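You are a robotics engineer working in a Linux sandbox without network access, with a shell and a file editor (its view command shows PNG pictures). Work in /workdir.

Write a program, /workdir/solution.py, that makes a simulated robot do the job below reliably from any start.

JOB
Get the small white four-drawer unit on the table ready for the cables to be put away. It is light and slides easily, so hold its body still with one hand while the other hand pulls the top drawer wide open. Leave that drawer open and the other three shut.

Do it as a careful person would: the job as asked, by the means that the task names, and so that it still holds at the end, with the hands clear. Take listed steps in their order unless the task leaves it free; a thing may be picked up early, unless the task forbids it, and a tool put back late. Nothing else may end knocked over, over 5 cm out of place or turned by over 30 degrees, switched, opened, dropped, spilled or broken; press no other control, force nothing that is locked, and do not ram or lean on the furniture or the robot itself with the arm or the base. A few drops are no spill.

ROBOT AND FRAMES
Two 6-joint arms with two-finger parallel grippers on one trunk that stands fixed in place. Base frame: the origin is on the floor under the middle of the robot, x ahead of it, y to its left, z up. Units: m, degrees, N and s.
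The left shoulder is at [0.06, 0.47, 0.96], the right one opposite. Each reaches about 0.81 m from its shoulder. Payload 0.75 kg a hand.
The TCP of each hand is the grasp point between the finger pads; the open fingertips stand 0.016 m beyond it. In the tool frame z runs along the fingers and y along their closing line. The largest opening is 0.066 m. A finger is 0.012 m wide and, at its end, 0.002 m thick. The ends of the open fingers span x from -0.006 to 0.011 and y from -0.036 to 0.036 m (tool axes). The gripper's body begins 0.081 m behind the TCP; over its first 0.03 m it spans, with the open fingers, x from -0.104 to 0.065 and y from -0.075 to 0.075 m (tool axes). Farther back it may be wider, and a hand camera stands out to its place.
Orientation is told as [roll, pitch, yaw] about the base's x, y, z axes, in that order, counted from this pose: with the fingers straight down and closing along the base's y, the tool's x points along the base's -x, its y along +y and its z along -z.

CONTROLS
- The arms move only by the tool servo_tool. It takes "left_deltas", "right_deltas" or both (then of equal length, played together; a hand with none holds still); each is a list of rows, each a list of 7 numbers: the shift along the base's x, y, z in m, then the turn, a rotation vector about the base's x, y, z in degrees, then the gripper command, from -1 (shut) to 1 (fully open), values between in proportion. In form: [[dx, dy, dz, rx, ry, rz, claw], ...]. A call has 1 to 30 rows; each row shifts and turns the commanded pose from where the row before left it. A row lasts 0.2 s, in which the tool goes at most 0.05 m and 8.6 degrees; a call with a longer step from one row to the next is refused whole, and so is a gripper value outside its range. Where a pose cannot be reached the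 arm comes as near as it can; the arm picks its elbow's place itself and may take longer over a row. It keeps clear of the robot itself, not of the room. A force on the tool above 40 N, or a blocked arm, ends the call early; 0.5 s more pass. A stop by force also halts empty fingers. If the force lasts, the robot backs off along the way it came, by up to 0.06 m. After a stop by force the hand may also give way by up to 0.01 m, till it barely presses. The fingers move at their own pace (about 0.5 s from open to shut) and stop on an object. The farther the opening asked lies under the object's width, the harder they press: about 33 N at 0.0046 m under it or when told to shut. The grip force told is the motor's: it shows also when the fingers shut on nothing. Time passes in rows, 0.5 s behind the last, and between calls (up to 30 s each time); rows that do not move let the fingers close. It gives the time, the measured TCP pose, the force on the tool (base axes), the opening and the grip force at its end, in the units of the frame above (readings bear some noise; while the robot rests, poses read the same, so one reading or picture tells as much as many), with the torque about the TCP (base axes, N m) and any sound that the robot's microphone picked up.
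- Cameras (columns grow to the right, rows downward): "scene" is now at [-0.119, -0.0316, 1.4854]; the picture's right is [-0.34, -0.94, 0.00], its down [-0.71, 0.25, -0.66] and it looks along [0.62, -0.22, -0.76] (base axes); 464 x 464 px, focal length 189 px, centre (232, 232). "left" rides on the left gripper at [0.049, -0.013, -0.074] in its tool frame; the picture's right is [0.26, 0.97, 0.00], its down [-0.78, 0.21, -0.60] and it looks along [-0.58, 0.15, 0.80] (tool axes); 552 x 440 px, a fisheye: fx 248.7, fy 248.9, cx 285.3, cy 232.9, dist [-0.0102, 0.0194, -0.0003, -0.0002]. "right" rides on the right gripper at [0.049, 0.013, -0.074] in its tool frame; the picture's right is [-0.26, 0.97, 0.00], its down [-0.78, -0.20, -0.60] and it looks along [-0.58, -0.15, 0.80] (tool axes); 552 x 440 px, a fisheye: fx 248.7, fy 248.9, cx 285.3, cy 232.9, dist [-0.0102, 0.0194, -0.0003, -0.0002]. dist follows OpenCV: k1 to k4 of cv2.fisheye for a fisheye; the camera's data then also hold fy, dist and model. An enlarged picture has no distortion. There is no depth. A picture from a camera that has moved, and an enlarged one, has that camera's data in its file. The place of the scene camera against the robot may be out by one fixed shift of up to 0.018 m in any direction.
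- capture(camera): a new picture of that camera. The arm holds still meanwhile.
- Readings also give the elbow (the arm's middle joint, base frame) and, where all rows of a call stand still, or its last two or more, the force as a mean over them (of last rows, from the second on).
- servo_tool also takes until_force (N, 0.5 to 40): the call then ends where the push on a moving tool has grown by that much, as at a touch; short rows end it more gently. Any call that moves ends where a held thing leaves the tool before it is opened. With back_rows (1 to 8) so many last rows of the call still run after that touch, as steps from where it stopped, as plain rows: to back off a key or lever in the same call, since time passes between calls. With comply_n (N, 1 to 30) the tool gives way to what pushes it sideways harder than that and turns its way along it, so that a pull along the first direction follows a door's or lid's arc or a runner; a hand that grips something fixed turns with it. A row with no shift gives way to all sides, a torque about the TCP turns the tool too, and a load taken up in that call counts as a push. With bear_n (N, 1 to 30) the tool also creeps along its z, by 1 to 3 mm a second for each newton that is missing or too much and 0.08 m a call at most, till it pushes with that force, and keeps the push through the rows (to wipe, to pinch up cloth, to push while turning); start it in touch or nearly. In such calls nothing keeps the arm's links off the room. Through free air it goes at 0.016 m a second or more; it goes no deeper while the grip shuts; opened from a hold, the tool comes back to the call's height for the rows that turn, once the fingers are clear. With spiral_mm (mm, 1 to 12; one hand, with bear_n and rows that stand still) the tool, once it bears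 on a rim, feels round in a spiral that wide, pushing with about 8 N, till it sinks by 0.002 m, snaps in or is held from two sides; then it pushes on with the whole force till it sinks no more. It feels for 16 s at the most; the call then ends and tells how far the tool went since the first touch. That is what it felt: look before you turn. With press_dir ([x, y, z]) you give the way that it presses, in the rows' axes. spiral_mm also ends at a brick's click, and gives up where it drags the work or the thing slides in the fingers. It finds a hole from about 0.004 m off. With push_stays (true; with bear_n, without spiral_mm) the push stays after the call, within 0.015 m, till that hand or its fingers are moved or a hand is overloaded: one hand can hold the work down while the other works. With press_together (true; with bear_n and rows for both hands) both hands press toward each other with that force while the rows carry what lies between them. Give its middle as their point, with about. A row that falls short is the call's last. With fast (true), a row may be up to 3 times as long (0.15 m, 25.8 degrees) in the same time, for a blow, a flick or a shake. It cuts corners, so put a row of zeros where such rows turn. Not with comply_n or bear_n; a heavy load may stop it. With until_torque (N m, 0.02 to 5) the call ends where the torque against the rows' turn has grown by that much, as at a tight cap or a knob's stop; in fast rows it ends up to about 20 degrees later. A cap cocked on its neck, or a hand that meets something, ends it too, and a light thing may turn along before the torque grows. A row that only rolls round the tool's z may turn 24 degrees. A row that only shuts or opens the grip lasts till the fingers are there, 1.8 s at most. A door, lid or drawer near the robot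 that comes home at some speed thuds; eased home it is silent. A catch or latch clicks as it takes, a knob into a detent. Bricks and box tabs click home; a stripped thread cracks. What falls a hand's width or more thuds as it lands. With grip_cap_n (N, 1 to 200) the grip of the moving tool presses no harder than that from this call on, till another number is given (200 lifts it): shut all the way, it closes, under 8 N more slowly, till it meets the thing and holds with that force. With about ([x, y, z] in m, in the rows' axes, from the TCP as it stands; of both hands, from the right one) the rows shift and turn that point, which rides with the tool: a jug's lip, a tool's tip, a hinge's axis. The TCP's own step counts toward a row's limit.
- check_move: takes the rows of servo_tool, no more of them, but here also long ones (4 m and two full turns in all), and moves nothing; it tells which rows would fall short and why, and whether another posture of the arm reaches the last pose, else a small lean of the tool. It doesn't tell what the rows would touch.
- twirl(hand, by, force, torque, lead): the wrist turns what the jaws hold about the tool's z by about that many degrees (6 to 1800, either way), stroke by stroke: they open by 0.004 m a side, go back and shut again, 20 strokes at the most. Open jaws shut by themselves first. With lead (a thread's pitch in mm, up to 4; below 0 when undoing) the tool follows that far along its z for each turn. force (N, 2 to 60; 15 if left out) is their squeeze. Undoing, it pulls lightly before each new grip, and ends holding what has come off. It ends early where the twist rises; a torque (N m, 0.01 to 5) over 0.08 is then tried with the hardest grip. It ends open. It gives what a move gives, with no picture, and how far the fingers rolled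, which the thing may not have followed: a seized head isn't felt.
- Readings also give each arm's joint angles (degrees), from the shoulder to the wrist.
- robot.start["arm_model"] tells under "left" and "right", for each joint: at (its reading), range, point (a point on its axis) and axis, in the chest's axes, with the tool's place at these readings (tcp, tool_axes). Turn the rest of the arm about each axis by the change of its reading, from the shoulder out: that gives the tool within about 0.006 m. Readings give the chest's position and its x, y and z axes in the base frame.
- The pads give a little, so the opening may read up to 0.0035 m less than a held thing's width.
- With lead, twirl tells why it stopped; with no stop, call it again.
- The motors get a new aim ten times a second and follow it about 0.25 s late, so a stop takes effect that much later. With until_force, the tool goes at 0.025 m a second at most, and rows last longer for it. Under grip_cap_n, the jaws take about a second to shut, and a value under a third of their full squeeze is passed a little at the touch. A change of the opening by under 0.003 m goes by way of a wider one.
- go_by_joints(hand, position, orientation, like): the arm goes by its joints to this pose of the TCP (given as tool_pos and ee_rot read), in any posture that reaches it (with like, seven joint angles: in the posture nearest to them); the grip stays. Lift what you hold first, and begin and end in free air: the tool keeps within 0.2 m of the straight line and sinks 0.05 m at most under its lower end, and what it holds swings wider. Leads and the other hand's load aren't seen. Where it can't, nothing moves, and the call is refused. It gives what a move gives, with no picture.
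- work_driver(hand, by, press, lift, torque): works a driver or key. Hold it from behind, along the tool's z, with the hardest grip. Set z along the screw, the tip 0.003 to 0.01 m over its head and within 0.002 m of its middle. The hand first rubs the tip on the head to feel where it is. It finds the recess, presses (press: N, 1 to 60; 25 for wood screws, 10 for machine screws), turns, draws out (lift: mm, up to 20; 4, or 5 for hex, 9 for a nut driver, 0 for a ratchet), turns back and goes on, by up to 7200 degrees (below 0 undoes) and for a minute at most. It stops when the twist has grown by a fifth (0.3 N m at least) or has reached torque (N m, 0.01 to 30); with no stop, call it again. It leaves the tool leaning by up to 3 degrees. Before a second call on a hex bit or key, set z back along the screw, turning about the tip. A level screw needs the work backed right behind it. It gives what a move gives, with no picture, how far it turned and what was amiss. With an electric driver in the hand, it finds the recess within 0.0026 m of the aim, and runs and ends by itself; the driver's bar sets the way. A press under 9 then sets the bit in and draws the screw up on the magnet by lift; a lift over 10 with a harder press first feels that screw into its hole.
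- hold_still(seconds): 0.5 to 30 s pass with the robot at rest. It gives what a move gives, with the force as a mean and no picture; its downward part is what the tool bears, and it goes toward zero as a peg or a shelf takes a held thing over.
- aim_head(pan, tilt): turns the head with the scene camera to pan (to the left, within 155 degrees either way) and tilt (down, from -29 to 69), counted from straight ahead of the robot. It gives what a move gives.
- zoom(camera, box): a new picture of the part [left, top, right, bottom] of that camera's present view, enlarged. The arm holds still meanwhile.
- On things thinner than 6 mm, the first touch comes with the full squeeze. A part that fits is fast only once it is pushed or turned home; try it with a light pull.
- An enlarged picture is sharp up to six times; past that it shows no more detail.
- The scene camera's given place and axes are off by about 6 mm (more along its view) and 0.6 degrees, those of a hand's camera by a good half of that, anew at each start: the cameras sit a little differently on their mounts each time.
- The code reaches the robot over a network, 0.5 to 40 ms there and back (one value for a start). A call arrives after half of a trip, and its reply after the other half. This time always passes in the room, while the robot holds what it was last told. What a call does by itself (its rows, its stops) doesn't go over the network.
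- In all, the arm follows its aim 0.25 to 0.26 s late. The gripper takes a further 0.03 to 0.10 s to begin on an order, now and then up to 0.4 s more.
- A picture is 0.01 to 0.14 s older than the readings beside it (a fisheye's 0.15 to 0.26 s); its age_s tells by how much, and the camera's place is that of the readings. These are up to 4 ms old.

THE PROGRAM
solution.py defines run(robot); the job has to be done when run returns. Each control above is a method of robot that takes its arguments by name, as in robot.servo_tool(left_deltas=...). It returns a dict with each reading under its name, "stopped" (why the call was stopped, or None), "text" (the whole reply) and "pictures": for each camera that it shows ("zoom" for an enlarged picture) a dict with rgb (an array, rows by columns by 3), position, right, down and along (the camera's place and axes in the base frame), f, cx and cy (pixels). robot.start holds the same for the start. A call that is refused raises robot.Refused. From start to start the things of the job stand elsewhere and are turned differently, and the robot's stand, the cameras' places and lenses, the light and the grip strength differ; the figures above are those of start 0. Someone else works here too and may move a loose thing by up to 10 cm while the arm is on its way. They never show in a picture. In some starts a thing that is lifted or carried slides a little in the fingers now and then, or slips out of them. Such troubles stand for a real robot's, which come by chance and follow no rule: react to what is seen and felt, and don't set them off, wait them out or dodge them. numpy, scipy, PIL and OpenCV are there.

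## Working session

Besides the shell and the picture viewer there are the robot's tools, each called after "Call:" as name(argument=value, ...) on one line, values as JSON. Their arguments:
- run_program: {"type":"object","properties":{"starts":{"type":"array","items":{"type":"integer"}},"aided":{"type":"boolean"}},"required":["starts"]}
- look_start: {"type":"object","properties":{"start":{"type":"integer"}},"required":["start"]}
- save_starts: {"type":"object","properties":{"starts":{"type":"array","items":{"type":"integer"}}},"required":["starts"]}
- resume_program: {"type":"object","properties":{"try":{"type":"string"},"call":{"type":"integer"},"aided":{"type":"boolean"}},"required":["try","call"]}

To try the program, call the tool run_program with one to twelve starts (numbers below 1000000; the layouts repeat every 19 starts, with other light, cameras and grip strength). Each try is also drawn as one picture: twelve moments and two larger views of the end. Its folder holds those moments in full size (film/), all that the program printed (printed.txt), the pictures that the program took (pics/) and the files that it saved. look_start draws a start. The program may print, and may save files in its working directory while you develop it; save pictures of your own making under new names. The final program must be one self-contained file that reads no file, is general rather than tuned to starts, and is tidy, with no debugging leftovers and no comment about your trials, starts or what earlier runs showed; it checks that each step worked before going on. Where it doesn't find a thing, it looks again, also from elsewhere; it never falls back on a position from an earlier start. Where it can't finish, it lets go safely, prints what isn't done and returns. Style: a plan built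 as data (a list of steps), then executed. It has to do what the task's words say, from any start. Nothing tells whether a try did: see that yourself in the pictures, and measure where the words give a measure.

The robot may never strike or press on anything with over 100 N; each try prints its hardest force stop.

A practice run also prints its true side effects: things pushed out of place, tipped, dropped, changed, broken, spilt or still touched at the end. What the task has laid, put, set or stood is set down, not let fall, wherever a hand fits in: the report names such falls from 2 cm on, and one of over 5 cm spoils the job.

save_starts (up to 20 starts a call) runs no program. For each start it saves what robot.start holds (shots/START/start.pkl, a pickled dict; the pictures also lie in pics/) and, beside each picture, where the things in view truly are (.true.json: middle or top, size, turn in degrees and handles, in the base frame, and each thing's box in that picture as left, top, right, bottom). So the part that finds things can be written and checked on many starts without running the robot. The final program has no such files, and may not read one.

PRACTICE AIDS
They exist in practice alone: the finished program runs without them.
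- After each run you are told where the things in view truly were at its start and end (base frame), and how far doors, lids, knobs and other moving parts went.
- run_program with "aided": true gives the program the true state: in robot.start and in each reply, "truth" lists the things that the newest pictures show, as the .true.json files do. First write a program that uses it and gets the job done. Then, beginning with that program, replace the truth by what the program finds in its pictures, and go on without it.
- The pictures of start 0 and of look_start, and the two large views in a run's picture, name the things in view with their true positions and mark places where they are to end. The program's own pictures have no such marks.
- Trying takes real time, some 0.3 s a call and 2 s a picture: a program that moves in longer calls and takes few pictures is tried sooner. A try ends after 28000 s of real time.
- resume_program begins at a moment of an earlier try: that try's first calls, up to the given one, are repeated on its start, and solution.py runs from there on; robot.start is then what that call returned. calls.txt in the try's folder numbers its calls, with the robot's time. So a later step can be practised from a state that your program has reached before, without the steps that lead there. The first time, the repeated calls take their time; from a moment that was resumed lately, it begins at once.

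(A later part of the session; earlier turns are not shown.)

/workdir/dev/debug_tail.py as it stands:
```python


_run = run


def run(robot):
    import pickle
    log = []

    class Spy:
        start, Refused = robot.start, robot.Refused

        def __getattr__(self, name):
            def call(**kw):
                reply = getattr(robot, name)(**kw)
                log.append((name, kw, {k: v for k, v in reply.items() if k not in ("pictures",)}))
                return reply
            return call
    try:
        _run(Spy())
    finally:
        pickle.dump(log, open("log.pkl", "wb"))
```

```bash
cd /workdir && ls && wc -l src/* && cat build.sh && cat src/00_head.py src/10_geom.py src/20_model.py
```

```text
build.sh
dev
pics
runs
shots
solution.py
src
start0
    5 src/00_head.py
   43 src/10_geom.py
  108 src/20_model.py
  204 src/30_vision.py
  141 src/40_plan.py
  128 src/50_move.py
  269 src/60_job.py
  898 total
cd /workdir && cat src/[0-9]*.py $([ "$1" = debug ] && echo dev/debug_tail.py) > solution.py && python3 -m py_compile solution.py && rm -rf __pycache__
"""Holds the small drawer unit down with one hand and pulls its top drawer wide open with the other.

The scene camera finds the unit, the pulling hand's camera finds the top drawer's front, and the
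job is carried out as the list of steps in PLAN.
"""
from collections import namedtuple

import cv2
import numpy as np
from scipy import ndimage
from scipy.spatial.transform import Rotation

UP = np.array([0.0, 0.0, 1.0])
FINGERS_DOWN = np.diag([-1.0, 1.0, -1.0])


# ---------------------------------------------------------------- geometry

def normed(v):
    return np.asarray(v, float) / np.linalg.norm(v, axis=-1, keepdims=True)


def turn(rotvec):
    """The rotation matrix of a rotation vector in degrees."""
    return Rotation.from_rotvec(np.radians(rotvec)).as_matrix()


def turn_between(old, new):
    """The rotation vector, in degrees, that takes one orientation to another."""
    return np.degrees(Rotation.from_matrix(new @ old.T).as_rotvec())


class Pose:
    """A frame: its origin and its axes (as columns)."""

    def __init__(self, origin, axes):
        self.origin, self.axes = np.asarray(origin, float), np.asarray(axes, float)

    def to_base(self, points):
        return np.asarray(points) @ self.axes.T + self.origin

    def from_base(self, points):
        return (np.asarray(points) - self.origin) @ self.axes

    def moved(self, shift=(0, 0, 0), rotvec=(0, 0, 0), about=None):
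        about = self.origin if about is None else about
        rotation = turn(rotvec)
        return Pose(about + rotation @ (self.origin - about) + shift, rotation @ self.axes)


# ---------------------------------------------------------------- the drawer unit's shape
# The unit's frame: origin on the table under its middle, x out of its front, z up.

TABLE_Z = 0.75
HALF_DEPTH, HALF_WIDTH, HEIGHT = 0.110, 0.076, 0.229
PITCH = 0.0525                               # from one drawer to the next
TRAVEL = 0.15                                # of a drawer, from shut to its stop
HANDLE = np.array([0.128, 0.0, 0.194])       # the tip of the top drawer's handle
LABEL = np.array([0.114, -0.0475, 0.1958])   # the middle of the dark label on the top drawer
LABEL_HALF = np.array([0.0015, 0.0133, 0.0071])
LIP = np.array([[0.1135 - 0.7 * y * y, y, 0.2125] for y in np.linspace(-0.06, 0.06, 25)])    # along the top drawer's front
EDGE, DARK_LINE, SHADED_EDGE = range(3)


def line(start, end, kind, normal, darker=(0, 0, 0)):
    """A line on the unit, seen from the side of `normal`; a shaded edge is darker toward `darker`."""
    return start, end, kind, normal, darker


class Lines:
    """Lines cut into short pieces, as arrays."""

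    def __init__(self, lines, piece, on_unit=True):
        self.on_unit, rows = on_unit, []
        for start, end, *look in lines:
            cuts = np.linspace(start, end, 1 + max(1, round(np.linalg.norm(np.subtract(end, start)) / piece)))
            rows += [(a, b, *look) for a, b in zip(cuts, cuts[1:])]
        self.start, self.end, self.kind, self.normal, self.darker = (np.array(c) for c in zip(*rows))
        self.middle = (self.start + self.end) / 2


def rectangle(x, y, z):
    """The four sides of a level rectangle, without its corners, each with its outward direction."""
    for s in (-1, 1):
        yield [0.007 - x, s * y, z], [x - 0.007, s * y, z], np.array([0, s, 0])
        yield [s * x, 0.007 - y, z], [s * x, y - 0.007, z], np.array([s, 0, 0])


def rim_lines():
    """The far outline of the top and the shadow inside its rim."""
    return ([line(a, b, EDGE, 0.2 * UP - out) for a, b, out in rectangle(0.1094, 0.0764, HEIGHT)]
            + [line(a, b, DARK_LINE, 0.4 * UP - out) for a, b, out in rectangle(0.1002, 0.069, 0.2275)])


def wall_lines():
    """The cap, the posts and the rails."""
    lines = [line(a, b, SHADED_EDGE, out, out - UP) for a, b, out in rectangle(0.1107, 0.0756, 0.2234)]
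    lines += [line([e * 0.1107, -0.065, 0.2145], [e * 0.1107, 0.065, 0.2145], SHADED_EDGE, [e, 0, 0], -UP) for e in (-1, 1)]
    for s in (-1, 1):
        y, out = s * 0.0756, [0, s, 0]
        lines += [line([-0.1, y, 0.214], [0.1, y, 0.214], EDGE, out)]
        lines += [line([-0.08, y, z], [0.08, y, z], SHADED_EDGE, out, -UP) for z in 0.171 - PITCH * np.arange(4)]
        for e in (-1, 1):
            lines += [line([e * 0.0877, y, 0.03], [e * 0.0877, y, 0.21], EDGE, out),
                      line([e * 0.1084, y, 0.03], [e * 0.1084, y, 0.21], EDGE, [e, s, 0])]
    return lines


def label_lines():
    corners = LABEL + LABEL_HALF * [[-1, -1, 1], [1, 1, 1], [1, 1, -1], [-1, -1, -1], [-1, -1, 1]]
    return [line(a, b, SHADED_EDGE, [1, -0.1, 0], LABEL - (a + b) / 2) for a, b in zip(corners, corners[1:])]


def gap_lines():
    """The dark gaps over the upper drawers."""
    return [line([x, -0.068, z], [x, 0.068, z], DARK_LINE, [1, 0, 0]) for x, z in ((0.1135, 0.2132), (0.1113, 0.1614))]


def front_outline():
    return ([line([0.1093, -0.066, 0.2265], [0.1093, 0.066, 0.2265], EDGE, [1, 0, 0])]
            + [line([0.107, y, 0.06], [0.107, y, 0.21], EDGE, [1, 0, 0]) for y in (-0.075, 0.075)])


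def handle_lines():
    angles = np.radians(np.linspace(-70, 70, 6))
    rim = np.c_[0.107 + 0.021 * np.cos(angles), 0.02 * np.sin(angles), 0.2025 - 0.0045 * np.cos(angles)]
    return [line(a - k * PITCH * UP, b - k * PITCH * UP, EDGE, UP) for k in range(4) for a, b in zip(rim, rim[1:])]


TOP = Lines(rim_lines(), 0.006)
BODY = Lines(rim_lines() + wall_lines(), 0.025)
FRONT_MARKS = Lines(handle_lines() + label_lines(), 0.01)
LABEL_ONLY = Lines(label_lines(), 0.008)
FRONT_COARSE = Lines(label_lines() + gap_lines(), 0.015)
FRONT = Lines(label_lines() + gap_lines() + front_outline(), 0.015)


# ---------------------------------------------------------------- the fingers' shape
# In the tool's frame, for the finger on the +y side of a shut hand.

FULL_OPENING = 0.066
FINGERTIP = np.array([0.004, 0.0, 0.016])    # the middle of its end
FINGERTIP_HALF_WIDTH = 0.005
FINGER_OUTLINE = np.array([[0.014, 0.017, -0.014], [0.0089, 0.0005, 0.016], [-0.0007, 0, 0.0148], [-0.015, 0.004, -0.024]])
FINGER_BASE = np.array([[-0.025, 0.007, -0.05], [0.018, 0.04, -0.05]])


def on_both_fingers(points, opening):
    return [(points + [0, opening / 2, 0]) * [1, side, 1] for side in (-1, 1)]


def finger_lines(opening):
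    """The outline of the fingers' ends, as the hand's camera sees it."""
    return Lines([line(a, b, SHADED_EDGE, UP, outline.mean(axis=0) - (a + b) / 2)
                  for outline in on_both_fingers(FINGER_OUTLINE, opening) for a, b in zip(outline, outline[1:])],
                 0.006, on_unit=False)
```

```bash
cd /workdir && cat src/30_vision.py
```

```text
# ---------------------------------------------------------------- seeing

class View:
    """One picture, in log brightness, with its camera."""

    def __init__(self, picture):
        self.picture = picture
        self.camera = Pose(picture["position"], np.array([picture[k] for k in ("right", "down", "along")]).T)
        self.grey = cv2.GaussianBlur(np.log(picture["rgb"].mean(axis=2, dtype=np.float32) + 8), (0, 0), 0.6)
        self.covered = np.zeros(self.grey.shape, bool)

    def cover(self, points, margin):
        """Marks the outline of these points as hiding whatever lies in line with it."""
        mask = np.zeros(self.grey.shape, np.uint8)
        hull = cv2.convexHull(np.clip(self.pixels(points), -5000, 5000).astype(np.int32))
        cv2.polylines(cv2.fillConvexPoly(mask, hull, 1), [hull], True, 1, 2 * margin)
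        self.covered |= mask > 0

    def hide_fingers(self, tool, opening):
        for finger in on_both_fingers(np.r_[FINGER_OUTLINE, FINGER_BASE], opening):
            self.cover(tool.to_base(finger), 6)

    def is_clear(self, points):
        """Which points lie in the picture and aren't covered."""
        uv, size = self.pixels(points), np.array(self.grey.shape[::-1])
        col, row = np.moveaxis(np.clip(uv, 0, size - 1).astype(int), -1, 0)
        in_lens = normed(self.camera.from_base(points))[..., 2] > 0.52
        return ((uv > 5) & (uv < size - 5)).all(axis=-1) & in_lens & ~self.covered[row, col]

    def pixels(self, points):
        pic, p = self.picture, self.camera.from_base(points)
        if pic.get("model") == "fisheye":
            radius = np.hypot(p[..., 0], p[..., 1]) + 1e-9
            angle = np.arctan2(radius, p[..., 2])
            scale = angle * np.polyval([*pic["dist"][::-1], 1.0], angle ** 2) / radius
        else:
            scale = 1 / np.maximum(p[..., 2], 1e-3)
        return p[..., :2] * scale[..., None] * [pic["f"], pic.get("fy", pic["f"])] + [pic["cx"], pic["cy"]]

    def sample(self, points):
        uv = self.pixels(points) - 0.5
        return ndimage.map_coordinates(self.grey, [uv[..., 1], uv[..., 0]], order=1, mode="nearest")

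    def shows(self, lines, unit):
        """Which pieces face the camera, lie in the picture and aren't behind the unit's body."""
        if not lines.on_unit:
            return np.ones(len(lines.middle), bool)
        rays = unit.from_base(self.camera.origin) - lines.middle
        facing = (normed(rays) * normed(lines.normal)).sum(axis=1) > 0.12
        along = lines.middle[:, None] + normed(rays)[:, None] * np.linspace(0, 0.2, 40)[:, None]
        inside = np.abs(along - UP * HEIGHT / 2) < [HALF_DEPTH - 0.004, HALF_WIDTH - 0.002, HEIGHT / 2 - 0.004]
        return facing & self.is_clear(unit.to_base(lines.middle)) & ~inside.all(axis=2).any(axis=1)

    def measure(self, lines, unit, reach):
        """Looks up to `reach` to both sides of each piece for what it should look like.

        Gives the directions looked along, the offsets of the best matches and their strengths.
        """
        step = 0.0004
        start, end = unit.to_base(lines.start), unit.to_base(lines.end)
        across = normed(np.cross(end - start, self.camera.origin - (start + end) / 2))
        across[(across * (lines.darker @ unit.axes.T)).sum(axis=1) < 0] *= -1
        margin = 12
        offsets = np.arange(-round(reach / step) - margin, round(reach / step) + margin + 1) * step
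        points = np.linspace(start, end, 14, axis=1)[:, 1:-1, None] + across[:, None, None] * offsets[:, None]
        profile = self.sample(points).mean(axis=1)
        slope = ndimage.gaussian_filter1d(profile, 2.0, order=1) * 5
        dip = ndimage.gaussian_filter1d(profile, 7.0) - ndimage.gaussian_filter1d(profile, 2.0)
        response = np.choose(lines.kind[:, None], [np.abs(slope), 2 * dip, -slope])
        response, offsets = response[:, margin:-margin], offsets[margin:-margin]
        peaks = response == ndimage.maximum_filter1d(response, 3)
        peaks[:, [0, -1]] = False
        best = np.argmax(peaks * response * (1 - 0.6 * (offsets / reach) ** 2), axis=1)
        before, top, after = (response[np.arange(len(best)), best + k] for k in (-1, 0, 1))
        between = (after - before) / (2 * np.maximum(2 * top - before - after, 1e-6))
        return across, offsets[best] + step * np.clip(between, -0.5, 0.5), top * (best > 0)

    def fit(self, lines, unit, reaches, sigmas, contrast=0.04):
        """Moves the unit's pose till the lines lie on the picture's.

        `sigmas` tell how freely it shifts (m) and turns (degrees), by base axes. Gives the pose
        and the share of the visible pieces that were found in their places.
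        """
        pivot = unit.to_base(lines.middle.mean(axis=0))
        sigmas, total, guess = np.array(sigmas), np.zeros(6), unit
        for reach in reaches:
            seen = self.shows(lines, unit)
            across, offset, strength = self.measure(lines, unit, reach)
            arm = unit.to_base(lines.middle) - pivot - total[:3]
            jacobian = np.c_[across, np.radians(np.cross(arm, across))]
            trust = seen * np.clip(strength / (2 * contrast), 0, 1)
            change = np.zeros(6)
            for spread in reach * np.array([1, 0.6, 0.4, 0.25, 0.25]):
                weight = trust / (1 + ((offset - jacobian @ change) / spread) ** 2) ** 2 / 0.001 ** 2
                change = np.linalg.solve(jacobian.T * weight @ jacobian + np.diag(sigmas ** -2.0),
                                         jacobian.T * weight @ offset - total / sigmas ** 2)
            total += change
            unit = guess.moved(total[:3], total[3:], pivot)
        found = (seen & (strength > contrast)) / (1 + ((offset - jacobian @ change) / 0.0015) ** 4)
        return unit, found.sum() / max(seen.sum(), min(len(seen), 20))


def top_candidates(view, count=10):
    """Poses at which the picture, flattened at the height of the unit's top, shows such a rectangle."""
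    cell, corner = 0.002, np.array([0.05, -0.6, TABLE_Z + HEIGHT])
    ys, xs = np.mgrid[0:600, 0:450] * cell
    flat = cv2.GaussianBlur(view.sample(corner + np.dstack([xs, ys, 0 * xs])), (0, 0), 0.6)
    dy, dx = np.gradient(flat)
    size = np.hypot(dx, dy) + 1e-6
    doubled = (dx + 1j * dy) ** 2 / size / (size + 0.015)
    fields = [cv2.GaussianBlur(f.astype(np.float32), (0, 0), 1.2) for f in (doubled.real, doubled.imag)]
    headings = np.arange(0, 180, 2.0)
    scores = []
    for heading in headings:
        axes = turn(UP * heading)
        col, row = (np.round(TOP.middle @ axes.T / cell).astype(int) + 70).T[:2]
        run = (TOP.end - TOP.start) @ axes.T
        wanted = -np.exp(2j * np.arctan2(run[:, 1], run[:, 0]))
        score = 0
        for field, part in zip(fields, (wanted.real, wanted.imag)):
            kernel = np.zeros((141, 141), np.float32)
            np.add.at(kernel, (row, col), part)
            score = score + cv2.filter2D(field, -1, kernel, borderType=cv2.BORDER_CONSTANT)
        scores.append(score)
    best, heading = np.max(scores, axis=0), headings[np.argmax(scores, axis=0)]
    rows, cols = np.nonzero(best == ndimage.maximum_filter(best, 7))
    order = np.argsort(-best[rows, cols])[:count]
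    return [Pose([corner[0] + c * cell, corner[1] + r * cell, TABLE_Z], turn(UP * heading[r, c]))
            for r, c in zip(rows[order], cols[order])]


def fit_body(view, guess):
    return view.fit(BODY, guess, [0.006, 0.004, 0.003, 0.003], [0.02, 0.02, 0.01, 0.5, 0.5, 5])


def settle_body(view, guess):
    """Fits the body from several sides, since its many parallel lines can catch a single fit."""
    best = fit_body(view, guess)
    sight = normed(guess.to_base(UP * HEIGHT) - view.camera.origin)
    for _ in range(3):
        unit, share = best
        nudges = [0.007 * unit.axes[:, 0], 0.007 * unit.axes[:, 1], 0.02 * sight]
        tries = [unit.moved(s * nudge) for nudge in nudges for s in (-1, 1)]
        tries += [unit.moved(rotvec=s * 2 * UP) for s in (-1, 1)]
        best = max([best] + [fit_body(view, t) for t in tries], key=lambda fit: fit[1])
        if best[1] < share + 0.02:
            break
    return best


def label_contrast(view, unit, shifts):
    """How much darker than its surround the label's place is, with the unit moved by each of the shifts."""
    grid = np.array([[0, a, b] for a in np.linspace(-1, 1, 5) for b in (-1, 0, 1) if b or abs(a) == 1])
    inner = unit.to_base(LABEL + grid * (LABEL_HALF - 0.0025)) + shifts[:, None]
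    outer = unit.to_base(LABEL + grid * (LABEL_HALF + 0.0035)) + shifts[:, None]
    contrast = np.sort(view.sample(outer) - view.sample(inner), axis=1)[:, :8].mean(axis=1)
    return contrast * view.is_clear(inner).all(axis=1)


def front_evidence(view, unit):
    """Above 0 where the handles or the label show in their places, below 0 where they fail to."""
    _, _, strength = view.measure(FRONT_MARKS, unit, 0.002)
    steps = np.linspace(-0.015, 0.015, 11)
    shifts = np.stack(np.meshgrid([0], steps, steps), axis=-1).reshape(-1, 3) @ unit.axes.T
    labelled = view.shows(LABEL_ONLY, unit).any() and label_contrast(view, unit, shifts).max() > 0.3
    return (np.minimum(strength, 0.2) - 0.1)[view.shows(FRONT_MARKS, unit)].sum() + 3 * labelled


def find_label(view, guess, reach):
    """Poses within `reach` of the guess that put the label on a dark patch of its shape, best first."""
    label, eye = guess.to_base(LABEL), view.camera.origin
    steps = np.arange(-reach, reach + 0.001, 0.003)
    places = label + steps[:, None, None] * guess.axes[:, 1] + steps[:, None] * guess.axes[:, 2]
    shifts = np.array([eye + (places - eye) * farther - label for farther in (1, 0.88, 1.14)])
    contrast = label_contrast(view, guess, shifts.reshape(-1, 3)).reshape(shifts.shape[:3])
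    peaks = (contrast == ndimage.maximum_filter(contrast, 5)) & (contrast > 0.4)
    fits = [view.fit(LABEL_ONLY, guess.moved(shift), [0.005, 0.003, 0.002, 0.002], [0.02] * 3 + [0.01] * 3, contrast=0.15)
            for shift in shifts[peaks][np.argsort(-contrast[peaks])[:10]]]
    return [pose for pose, share in sorted(fits, key=lambda fit: -fit[1]) if share > 0.5]


def fit_front(view, guess):
    """The pose of the unit's front in a hand camera's picture, from a guess that has the label in its place."""
    sigmas = [0.02, 0.02, 0.02, 3, 3, 3]
    unit, _ = view.fit(FRONT_COARSE, guess, [0.005, 0.004, 0.003], sigmas, contrast=0.08)
    return view.fit(FRONT, unit, [0.004, 0.003, 0.002], sigmas, contrast=0.05)


def find_front(view, guess, reach, turns):
    """The best fit of the front round any label near the guess, starting from each of these turns about it."""
    fits = [fit_front(view, pose.moved(rotvec=UP * angle, about=pose.to_base(LABEL)))
            for pose in find_label(view, guess, reach)[:4] for angle in turns]
    return max(fits, key=lambda fit: fit[1], default=(guess, 0.0))


def drawer_opening(view, unit):
    """How far the top drawer's bright lip stands out of the body, or None if it doesn't show well clear of it."""
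    outs = np.arange(0.05, TRAVEL + 0.02, 0.001)
    shifts = np.add.outer([-0.009, 0, 0.009], outs)[..., None, None] * [1, 0, 0]
    behind, on, ahead = view.sample(unit.to_base(LIP + shifts))
    contrast = np.minimum(np.median(on - behind, axis=1), np.median(on - ahead, axis=1))
    return outs[contrast.argmax()] if contrast.max() > 0.06 else None
```

```bash
cd /workdir && cat src/40_plan.py src/50_move.py
```

```text
# ---------------------------------------------------------------- choosing hands and postures

HANDS = ("left", "right")
GRIP_DEPTH = 0.0095      # how far the fingertips reach over the handle, short of the drawer's lip
STAND_OFF = 0.13         # of the pulling hand from the handle, for its first look
BACK_OFF = 0.06          # of the pulling hand from the open drawer
HOVER = 0.07             # of the holding hand over the top
SAFE_Z = 1.16            # a hand at this height passes over the unit, however it is turned
MAST = np.array([-0.12, 0.0])


class ArmModel:
    """The joint angles that give a tool pose, with the elbow up."""

    def __init__(self, start, hand):
        model = start["arm_model"][hand]
        points = np.array(model["point"])
        upper, fore = points[3] - points[1], points[5] - points[3]
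        self.shoulder = points[1] + start["chest position"]
        self.upper, self.fore = np.linalg.norm(upper), np.linalg.norm(fore)
        self.hand = np.linalg.norm(model["tcp"] - points[5])
        self.kink = model["at"][3] - np.degrees(np.arccos(normed(upper) @ normed(fore)))
        self.sense = np.sign(model["axis"][0][2])
        self.low, self.high = np.array(model["range"]).T

    def wrist(self, pose):
        return pose.to_base([0, 0, -self.hand])

    def pose(self, joints):
        azimuth, roll, spin = self.sense * joints[[0, 4, 6]]
        upper = turn(UP * azimuth) @ turn([0, joints[1] + self.kink, 0])
        fore = turn(UP * azimuth) @ turn([0, joints[1] + joints[3], 0])
        axes = fore @ turn(UP * roll) @ turn([0, joints[5], 0]) @ turn(UP * spin)
        return Pose(self.shoulder + (self.upper * upper + self.fore * fore + self.hand * axes) @ UP, axes)

    def joints(self, pose, flipped):
        """`flipped` picks one of the wrist's two postures."""
        x, y, z = self.wrist(pose) - self.shoulder
        span = np.clip(np.linalg.norm([x, y, z]), 0.05, self.upper + self.fore - 0.001)
        azimuth, lean = np.degrees([np.arctan2(y, x), np.arctan2(np.hypot(x, y), z)])
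        inner = [np.degrees(np.arccos((a * a + span * span - b * b) / (2 * a * span)))
                 for a, b in ((self.upper, self.fore), (self.fore, self.upper))]
        shoulder, fore = lean - inner[0] - self.kink, lean + inner[1]
        rest = (turn(UP * azimuth) @ turn([0, fore, 0])).T @ pose.axes
        roll, pitch, spin = np.degrees([np.arctan2(rest[1, 2], rest[0, 2]), np.arccos(np.clip(rest[2, 2], -1, 1)),
                                        np.arctan2(rest[2, 1], -rest[2, 0])])
        if flipped:
            roll, pitch, spin = roll % 360 - 180, -pitch, spin % 360 - 180
        return np.array([self.sense * azimuth, shoulder, 0, fore - shoulder, self.sense * roll, pitch, self.sense * spin])

    def slack(self, pose):
        """How much farther from the shoulder the wrist could go."""
        return self.upper + self.fore - np.linalg.norm(self.wrist(pose) - self.shoulder)

    def strain(self, poses, flipped):
        """How awkward it is to pass through these poses in one posture: 0 is easy, infinity impossible."""
        path = np.array([self.joints(pose, flipped) for pose in poses])
        wrists = np.array([self.wrist(pose) for pose in poses])
        slack = np.array([self.slack(pose) for pose in poses])
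        room = np.array([np.minimum(path - self.low, self.high - path)[:, self.high > self.low].min() / 20,
                         (np.abs(path[:, 5]).min() - 5) / 20,
                         slack.min() / 0.06,
                         (self.upper + self.fore - slack.max() - 0.12) / 0.1,
                         (np.linalg.norm(wrists[:, :2] - MAST, axis=1).min() - 0.16) / 0.1])
        if room.min() < 0.1 or np.abs(np.diff(path, axis=0)).max() > 90:
            return np.inf
        return (np.maximum(1 - room, 0) ** 2).sum()


class Pull:
    """A way to pull: the hand pinches the handle from above and below, `swing` degrees round from straight ahead."""

    def __init__(self, hand, swing, roll, flipped):
        self.hand, self.swing, self.roll, self.flipped = hand, swing, roll, flipped

    def grip(self, unit, back=0.0, out=0.0):
        """The tool's pose on the handle, or `back` from it along the fingers, with the drawer `out` by that much."""
        along = turn(UP * self.swing) @ [-1, 0, 0]
        axes = np.column_stack([np.cross(self.roll * UP, along), self.roll * UP, along])
        corner = FINGERTIP_HALF_WIDTH * abs(along[1])
        tip = HANDLE + [out - GRIP_DEPTH + corner, -0.003 * along[1], 0]
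        return Pose(unit.to_base(tip - axes @ FINGERTIP - back * along), unit.axes @ axes)

    def viewpoint(self, unit, out=0.0):
        return self.grip(unit, back=BACK_OFF * min(out / 0.04, 1), out=max(out, STAND_OFF))

    def path(self, unit):
        look, end = self.viewpoint(unit), self.grip(unit, BACK_OFF, TRAVEL)
        return ([lifted(look), look] + [self.grip(unit, 0, out) for out in np.linspace(0, TRAVEL, 4)] + [end, lifted(end)])


class Hold:
    """A way to hold: the shut fingertips press on the top at `spot`, leaning `lean` degrees from the shoulder."""

    flipped = False

    def __init__(self, hand, shoulder, spot, lean):
        self.hand, self.shoulder, self.spot, self.lean = hand, shoulder, spot, lean

    def touch(self, unit, above=0.0):
        tip = unit.to_base([*self.spot, HEIGHT + above])
        azimuth = np.degrees(np.arctan2(*(tip - self.shoulder)[1::-1]))
        axes = turn(UP * azimuth) @ turn([0, -self.lean, 0]) @ FINGERS_DOWN
        return Pose(tip - axes @ FINGERTIP, axes)

    def path(self, unit):
        return [self.touch(unit, above) for above in (HOVER, 0.0)]


def lifted(pose):
    return pose.moved(UP * (SAFE_Z - pose.origin[2]))


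def best_pull(model, hand, unit):
    ways = [Pull(hand, swing, roll, flipped)
            for swing in range(-55, 56, 5) for roll in (-1, 1) for flipped in (False, True) if swing * roll >= 0]
    costs = [model.strain(way.path(unit), way.flipped) + (way.swing / 45) ** 2 for way in ways]
    return min(costs), ways[int(np.argmin(costs))]


def best_hold(model, hand, unit):
    """Prefers a steep hand near the top's middle, and a bent elbow, since a straight one can't tell its force."""
    ways = [Hold(hand, model.shoulder, (x, y), lean)
            for x in (-0.06, -0.04, -0.02, 0, 0.03, 0.06) for y in (-0.03, 0, 0.03) for lean in (0, 15, 30, 40, 48, 55)]
    costs = [model.strain(way.path(unit), way.flipped) + (way.lean / 48) ** 4
             + np.sum((np.add(way.spot, [0.02, 0]) / [0.1, 0.06]) ** 2)
             + (max(0.07 - model.slack(way.touch(unit, HOVER)), 0) / 0.025) ** 2 for way in ways]
    return min(costs), ways[int(np.argmin(costs))]


def best_ways(models, unit):
    """The easiest pair of a pull and a hold, or None if the arms can't do both."""
    pairs = []
    for puller, holder in (HANDS, HANDS[::-1]):
        pull_cost, pull = best_pull(models[puller], puller, unit)
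        hold_cost, hold = best_hold(models[holder], holder, unit)
        pairs.append((pull_cost + hold_cost, pull, hold))
    cost, pull, hold = min(pairs, key=lambda pair: pair[0])
    return (pull, hold) if cost < np.inf else None


# ---------------------------------------------------------------- moving

PLAY = np.array([0.2, 1.0, 0.0, 0.5, 0.2, 0.25, 0.2])    # degrees by which friction makes each joint trail its aim


class Setback(Exception):
    """A step didn't work."""


class Miss(Setback):
    """The fingers missed or lost the handle, or the drawer has not come out far enough."""


def step_between(old, new):
    return np.r_[new.origin - old.origin, turn_between(old.axes, new.axes)]


class Rig:
    """The robot with its latest readings."""

    def __init__(self, robot):
        self.robot, self.now = robot, robot.start
        self.arms = {hand: Arm(self, hand) for hand in HANDS}

    def call(self, control, **arguments):
        try:
            reply = getattr(self.robot, control)(**arguments)
        except self.robot.Refused as refusal:
            raise Setback(f"{control} was refused: {refusal}") from None
        if "left_tool_pos" in reply:
            self.now = reply
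        return reply

    def scene_view(self, point, half_angle):
        """An enlarged picture round a point, from the head as it stands."""
        whole = View(self.call("capture", camera="scene")["pictures"]["scene"])
        half, size = half_angle * whole.picture["f"], np.array(whole.grey.shape[::-1])
        middle = np.clip(whole.pixels(np.asarray(point)), half, size - half)
        box = np.round(np.r_[middle - half, middle + half]).astype(int).tolist()
        return View(self.call("zoom", camera="scene", box=box)["pictures"]["zoom"])


class Arm:
    """One arm with its hand and camera."""

    def __init__(self, rig, hand):
        self.rig, self.hand, self.model = rig, hand, ArmModel(rig.robot.start, hand)
        self.opening = FULL_OPENING
        self.lead = np.zeros(7)                # how far each joint's aim is ahead of it
        self.mount = (np.zeros(3), 0.0)        # the camera's offset on its mount, and how surely it is known

    def reading(self, name):
        return self.rig.now.get(f"{self.hand}_{name}")

    def tool(self):
        axes = Rotation.from_euler("xyz", self.reading("ee_rot"), degrees=True).as_matrix() @ FINGERS_DOWN
        return Pose(self.reading("tool_pos"), axes)

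    def joints(self, pose=None):
        return self.model.joints(pose or self.tool(), self.reading("joint angles")[5] < 0)

    def play(self, steps, **options):
        """Runs steps of a shift and a turn as rows, with the present opening."""
        rows = []
        for step in steps:
            parts = 1 + int(max(np.linalg.norm(step[:3]) / 0.045, np.linalg.norm(step[3:]) / 8))
            rows += [[*(step / parts).tolist(), 2 * self.opening / FULL_OPENING - 1]] * parts
        for first in range(0, len(rows), 30):
            reply = self.rig.call("servo_tool", **{f"{self.hand}_deltas": rows[first:first + 30]}, **options)
            if reply["stopped"]:
                self.lead = np.zeros(7)
                raise Setback(f"the {self.hand} hand was stopped: {reply['stopped']}")

    def set_opening(self, opening):
        self.opening = opening
        self.play(np.zeros((4, 6)))

    def glide(self, target, pace, exact=True):
        """Goes straight to the target at `pace` metres a row; if `exact`, aiming each joint ahead by its play."""
        start = self.tool()
        step = step_between(start, target)
        count = 1 + int(max(np.linalg.norm(step[:3]) / pace, np.linalg.norm(step[3:]) / 6))
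        last = self.joints()
        aims = [self.model.pose(last + self.lead)]
        for part in np.arange(1, count + 1) / count:
            joints = self.joints(start.moved(step[:3] * part, step[3:] * part))
            if exact:
                self.lead = np.clip(self.lead + 10 * (joints - last), -PLAY, PLAY)
            aims.append(self.model.pose(joints + self.lead))
            last = joints
        self.play([step_between(old, new) for old, new in zip(aims, aims[1:])])
        self.lead = np.clip(last + self.lead - self.joints(), -PLAY, PLAY)
        return np.linalg.norm(target.origin - self.tool().origin)

    def move(self, target, pace=0.025, within=0.02, exact=False):
        """Glides to the target, and again till the tool is `within` that distance of it."""
        for _ in range(4):
            miss = self.glide(target, pace, exact)
            if miss < within:
                return
        if miss > within + 0.01:
            raise Setback(f"the {self.hand} hand stays {miss:.3f} m short of its aim")

    def swing_to(self, target, flipped):
        """Goes by the joints, through free air, into the posture that was planned for the target."""
        joints = self.model.joints(target, flipped)
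        self.lead = PLAY * np.sign(joints - self.reading("joint angles"))
        orientation = Rotation.from_matrix(target.axes @ FINGERS_DOWN).as_euler("xyz", degrees=True)
        reply = self.rig.call("go_by_joints", hand=self.hand, position=target.origin.tolist(),
                              orientation=orientation.tolist(), like=joints.tolist())
        if reply["stopped"] or np.linalg.norm(target.origin - self.tool().origin) > 0.05:
            raise Setback(f"the {self.hand} hand didn't get to its place ({reply['stopped']})")

    def view(self):
        """A picture from the hand at rest, with the camera's place corrected by where the fingers show in it."""
        self.rig.call("hold_still", seconds=0.5)
        view = View(self.rig.call("capture", camera=self.hand)["pictures"][self.hand])
        tool, width = self.tool(), self.reading("grip_width")
        if self.opening == FULL_OPENING:
            shown, share = view.fit(finger_lines(width), tool, [0.008, 0.005, 0.003, 0.002],
                                    [0.004] * 3 + [0.01] * 3, contrast=0.15)
            if share > max(self.mount[1], 0.6):
                self.mount = (-tool.from_base(shown.origin), share)
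        view.camera = view.camera.moved(tool.axes @ self.mount[0])
        view.hide_fingers(tool, width)
        return view
```

```bash
cd /workdir && cat src/60_job.py; cat dev/debug_tail.py
```

```text
# ---------------------------------------------------------------- the job

HOLD_FORCE = 12
GRIP_OPENING = 0.027             # passes over the handle and under the drawer's lip
HANDLE_WIDTHS = (0.005, 0.016)   # what the grip reads on the handle
SHUT, WIDE_OPEN = 0.004, 0.125   # the top drawer is out by less than the one, or by more than the other
PULL_TO = 0.145                  # just short of its stop
LOOKOUTS = [(0, 47, 0.45), (22, 47, 0.55), (-22, 47, 0.55), (0, 35, 0.55)]    # the head's pan and tilt, the hands' y
GLANCES = [(0, 0, 0), (0, -0.03, 0.015), (0, 0.03, -0.015)]                   # shifts of the pulling hand's first look


def heading(unit):
    return np.degrees(np.arctan2(unit.axes[1, 0], unit.axes[0, 0]))


def upright(unit, eye):
    """The unit standing level on the table, in line with where its top shows from `eye`."""
    top = unit.to_base(UP * HEIGHT)
    top -= 0.75 * (top - eye) * (top[2] - TABLE_Z - HEIGHT) / (top[2] - eye[2])
    return Pose([*top[:2], TABLE_Z], turn(UP * heading(unit)))


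def alike(a, b, distance, degrees):
    """Whether two poses of the unit have its handle in the same place and its front the same way."""
    return (np.linalg.norm(a.to_base(HANDLE) - b.to_base(HANDLE)) < distance
            and abs((heading(a) - heading(b) + 180) % 360 - 180) < degrees)


class Job:
    """What is known so far, and the steps."""

    def __init__(self, robot):
        self.rig = Rig(robot)
        self.sightings = []        # each pose in which the scene camera found the unit
        self.bare_ends = []        # those at which the hand then saw no drawer front
        self.unit = None           # where the unit stands
        self.front = None          # the same, as the pulling hand sees it, but moving with the top drawer
        self.out = 0.0             # how far the top drawer is open
        self.deeper = 0.0          # added to the grip's depth after a miss
        self.pull = self.hold = self.puller = self.holder = None

    # ---- looking and checking

    def sight_unit(self):
        """Clears the hands and gives the scene camera's view and the unit in it, likeliest front first."""
        for pan, tilt, y in LOOKOUTS:
            self.clear_hands(y)
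            self.rig.call("aim_head", pan=pan, tilt=tilt)
            view = self.rig.scene_view(turn(UP * pan) @ [0.47, 0, 0.87], 0.48)
            unit, _ = max((fit_body(view, guess) for guess in top_candidates(view)), key=lambda fit: fit[1])
            middle = unit.to_base(UP * HEIGHT / 2)
            view = self.rig.scene_view(middle, 0.21 / np.linalg.norm(middle - view.camera.origin))
            unit, share = settle_body(view, unit)
            print("s%.2f" % share, end=" ")  # DEBUG
            if share > 0.6:
                ends = [unit, unit.moved(rotvec=unit.axes[:, 2] * 180)]
                return view, sorted(ends, key=lambda end: -self.likely_front(view, end))
        raise Setback("the drawer unit isn't to be seen")

    def likely_front(self, view, end):
        if self.front is not None:
            return end.axes[:, 0] @ self.front.axes[:, 0]
        bare = sum(alike(upright(end, view.camera.origin), other, 0.03, 10) for other in self.bare_ends)
        return front_evidence(view, end) - 10 * bare

    def spot_front(self, guess, reach):
        """The top drawer's front as the pulling hand sees it near the guess, or None."""
        view = self.puller.view()
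        if self.out > SHUT:
            return next(iter(find_label(view, guess, reach)), None)
        front, share = find_front(view, guess, reach)
        print("%.2f" % share, end=" ")  # DEBUG
        return front if share > 0.7 else None

    def follow_front(self, reach):
        """Looks for the top drawer's front again, and notes where it is."""
        front = self.spot_front(self.front, reach)
        if front is None:
            raise Setback("the top drawer's front isn't where it was")
        if self.out > SHUT:
            self.out += (front.to_base(HANDLE) - self.front.to_base(HANDLE)) @ self.unit.axes[:, 0]
        self.front = front

    def note_slide(self, by):
        self.out += by
        self.front = self.front.moved(by * self.unit.axes[:, 0])

    def check_unmoved(self):
        front = self.spot_front(self.front, 0.021)
        if front is None or not alike(front, self.front, 0.015, 5):
            raise Setback("the unit no longer stands where it stood")
        self.front = front

    def check_hold(self):
        height = self.holder.tool().origin[2] - self.hold.touch(self.unit).origin[2]
        if abs(height) > 0.02 or not self.holder.reading("still pressing with"):
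            raise Setback("the holding hand doesn't press on the unit's top")

    def has_handle(self):
        return HANDLE_WIDTHS[0] < self.puller.reading("grip_width") < HANDLE_WIDTHS[1]

    def check_grip(self):
        width = self.puller.reading("grip_width")
        print("w%.0f" % (width * 1e4), end=" ")  # DEBUG
        if not self.has_handle():
            self.deeper = np.clip(self.deeper + (0.002 if width < HANDLE_WIDTHS[1] else -0.002), -0.004, 0.004)
            raise Miss(f"the fingers aren't on the handle, they read {width:.3f} m")

    # ---- getting clear

    def back_off(self):
        """Takes the fingers off the handle, if they are at it."""
        if self.puller and self.puller.opening < FULL_OPENING:
            self.puller.set_opening(GRIP_OPENING)
            tool = self.puller.tool()
            self.puller.glide(tool.moved(-BACK_OFF / 2 * tool.axes[:, 2]), 0.006)
            self.puller.set_opening(FULL_OPENING)

    def park(self, arm, y):
        """Draws a hand back from the unit, and takes it up and aside with the fingers down."""
        tool = arm.tool()
        rise = TABLE_Z + HEIGHT + HOVER - tool.to_base(FINGERTIP)[2]
        place = Pose([0.30, y if arm.hand == "left" else -y, 1.14], FINGERS_DOWN)
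        if tool.axes[2, 2] < -0.3:
            if rise > 0.03:
                arm.move(tool.moved(rise * UP), 0.01, within=0.015)
            arm.move(place, 0.04, within=0.03)
        else:
            if rise > 0:
                arm.move(tool.moved(-BACK_OFF / 2 * tool.axes[:, 2]), 0.01, exact=True)
            arm.move(lifted(arm.tool()), within=0.03, exact=True)
            arm.swing_to(place, False)

    def clear_hands(self, y=LOOKOUTS[0][2]):
        self.back_off()
        for arm in sorted(self.rig.arms.values(), key=lambda arm: arm is not self.puller):
            self.park(arm, y)

    # ---- the steps

    def find_unit(self):
        view, ends = self.sight_unit()
        models = {hand: arm.model for hand, arm in self.rig.arms.items()}
        for end in ends if self.front is None else ends[:1]:
            unit = upright(end, view.camera.origin)
            ways = best_ways(models, unit)
            if ways:
                self.unit, (self.pull, self.hold) = unit, ways
                self.puller, self.holder = (self.rig.arms[way.hand] for way in ways)
                print("unit", unit.origin[:2].round(3), "%.1f" % heading(unit), self.pull.hand, self.pull.swing, self.hold.spot, self.hold.lean)  # DEBUG
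                return
        raise Setback("the arms can't both reach the unit")

    def face_drawer(self):
        sighting = self.unit
        repeats = sum(alike(sighting, earlier, 0.015, 3) for earlier in self.sightings)
        self.sightings.append(sighting)
        viewpoint = self.pull.viewpoint(sighting, self.out).moved(sighting.axes @ GLANCES[repeats % len(GLANCES)])
        self.puller.set_opening(FULL_OPENING)
        self.puller.swing_to(lifted(viewpoint), self.pull.flipped)
        self.puller.move(viewpoint, within=0.01, exact=True)
        expected = sighting.moved(self.out * sighting.axes[:, 0])
        front = self.spot_front(expected, 0.051)
        if front is None:
            self.bare_ends.append(sighting)
            raise Setback("the hand sees no drawer front there")
        self.front = front
        if not (repeats or alike(front, expected, 0.045, 7)):
            raise Setback("the unit doesn't stand as the scene camera saw it")
        self.unit = sighting.moved((front.to_base(HANDLE) - expected.to_base(HANDLE)) * [0.5, 0.5, 0])

    def hold_body(self):
        self.holder.opening = 0.0
        self.holder.move(self.hold.touch(self.unit, HOVER))
        self.check_unmoved()
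        self.holder.move(self.hold.touch(self.unit, 0.025), 0.008, within=0.015)
        self.holder.play(np.zeros((20, 6)), bear_n=HOLD_FORCE, push_stays=True, press_dir=[0, 0, -1])
        self.check_hold()
        self.check_unmoved()

    def grip_handle(self):
        self.back_off()
        for back in (0.06, 0.025, 0.025):
            self.puller.move(self.pull.grip(self.front, back), 0.012, within=0.003, exact=True)
            self.follow_front(0.03 if back > 0.05 else 0.015)
            if np.linalg.norm(self.pull.grip(self.front, 0.025).origin - self.puller.tool().origin) < 0.004:
                break
        self.check_hold()
        self.puller.set_opening(GRIP_OPENING)
        if self.out > SHUT:    # its distance is less sure, but an open drawer gives way to the fingertips
            self.note_slide(-min(self.out, 0.008))
        self.puller.glide(self.pull.grip(self.front, -self.deeper), 0.005)
        self.puller.set_opening(0.0)
        self.check_grip()

    def pull_drawer(self):
        way, distance = self.unit.axes[:, 0], PULL_TO - self.out
        start, stretches = self.puller.tool(), 1 + int(abs(distance) / 0.05)
        for part in np.arange(1, stretches + 1) / stretches:
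            before = self.puller.tool().origin
            try:
                self.puller.glide(start.moved(part * distance * way), 0.005)
            finally:    # a handle that was lost on the way is reckoned to have come half of it
                self.note_slide((self.puller.tool().origin - before) @ way * (1 if self.has_handle() else 0.5))
            self.check_grip()
            self.check_hold()

    def release_handle(self):
        self.back_off()
        self.follow_front(0.021)
        print("out %.0f" % (self.out * 1000), end=" ")  # DEBUG
        if self.out < WIDE_OPEN:
            raise Miss(f"the top drawer is out by only {self.out:.3f} m")

    def check_result(self):
        view, (unit, _) = self.sight_unit()
        drift = upright(unit, view.camera.origin).origin - self.sightings[-1].origin
        seen = drawer_opening(self.rig.scene_view(unit.to_base(HANDLE + [0.09, 0, 0]), 0.22), unit)
        self.out = seen or max(self.out - drift @ unit.axes[:, 0], 0.0)
        print("lip", seen, (drift * 1000).round(), end=" ")  # DEBUG
        if self.out < WIDE_OPEN:
            raise Miss(f"the top drawer is out by only {self.out:.3f} m")


# Each step names the one to go back to after a setback, and the one after a miss.
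Step = namedtuple("Step", "name action after_setback after_miss", defaults=[None])
FIND, GRIP = "find the unit", "grip the top drawer's handle"
CLEAR, CONFIRM = "take both hands away", "confirm that the drawer stands open"
PLAN = [
    Step(FIND, Job.find_unit, FIND),
    Step("face its top drawer", Job.face_drawer, FIND),
    Step("hold its body still", Job.hold_body, FIND),
    Step(GRIP, Job.grip_handle, FIND, GRIP),
    Step("pull the top drawer wide open", Job.pull_drawer, FIND, GRIP),
    Step("let go of the handle", Job.release_handle, FIND, GRIP),
    Step(CLEAR, Job.clear_hands, CLEAR),
    Step(CONFIRM, Job.check_result, CONFIRM, FIND),
]
MOST_SETBACKS = 8


def give_up(job, steps_left):
    for _ in range(3):
        try:
            job.clear_hands()
            break
        except Setback as setback:
            print(f"Couldn't {CLEAR}: {setback}.")
    print("Not done: " + "; ".join(steps_left) + ".")


def run(robot):
    job, names = Job(robot), [step.name for step in PLAN]
    index = setbacks = 0
    while index < len(PLAN):
        step = PLAN[index]
        try:
            step.action(job)
            index += 1
        except Setback as setback:
            print(f"Couldn't {step.name}: {setback}.")
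            setbacks += 1
            if setbacks == MOST_SETBACKS:
                give_up(job, names[index:])
                return
            index = names.index(step.after_miss if isinstance(setback, Miss) else step.after_setback)
    print(f"Done: the top drawer stands about {job.out:.2f} m open.")


_run = run


def run(robot):
    import pickle
    log = []

    class Spy:
        start, Refused = robot.start, robot.Refused

        def __getattr__(self, name):
            def call(**kw):
                reply = getattr(robot, name)(**kw)
                log.append((name, kw, {k: v for k, v in reply.items() if k not in ("pictures",)}))
                return reply
            return call
    try:
        _run(Spy())
    finally:
        pickle.dump(log, open("log.pkl", "wb"))
```

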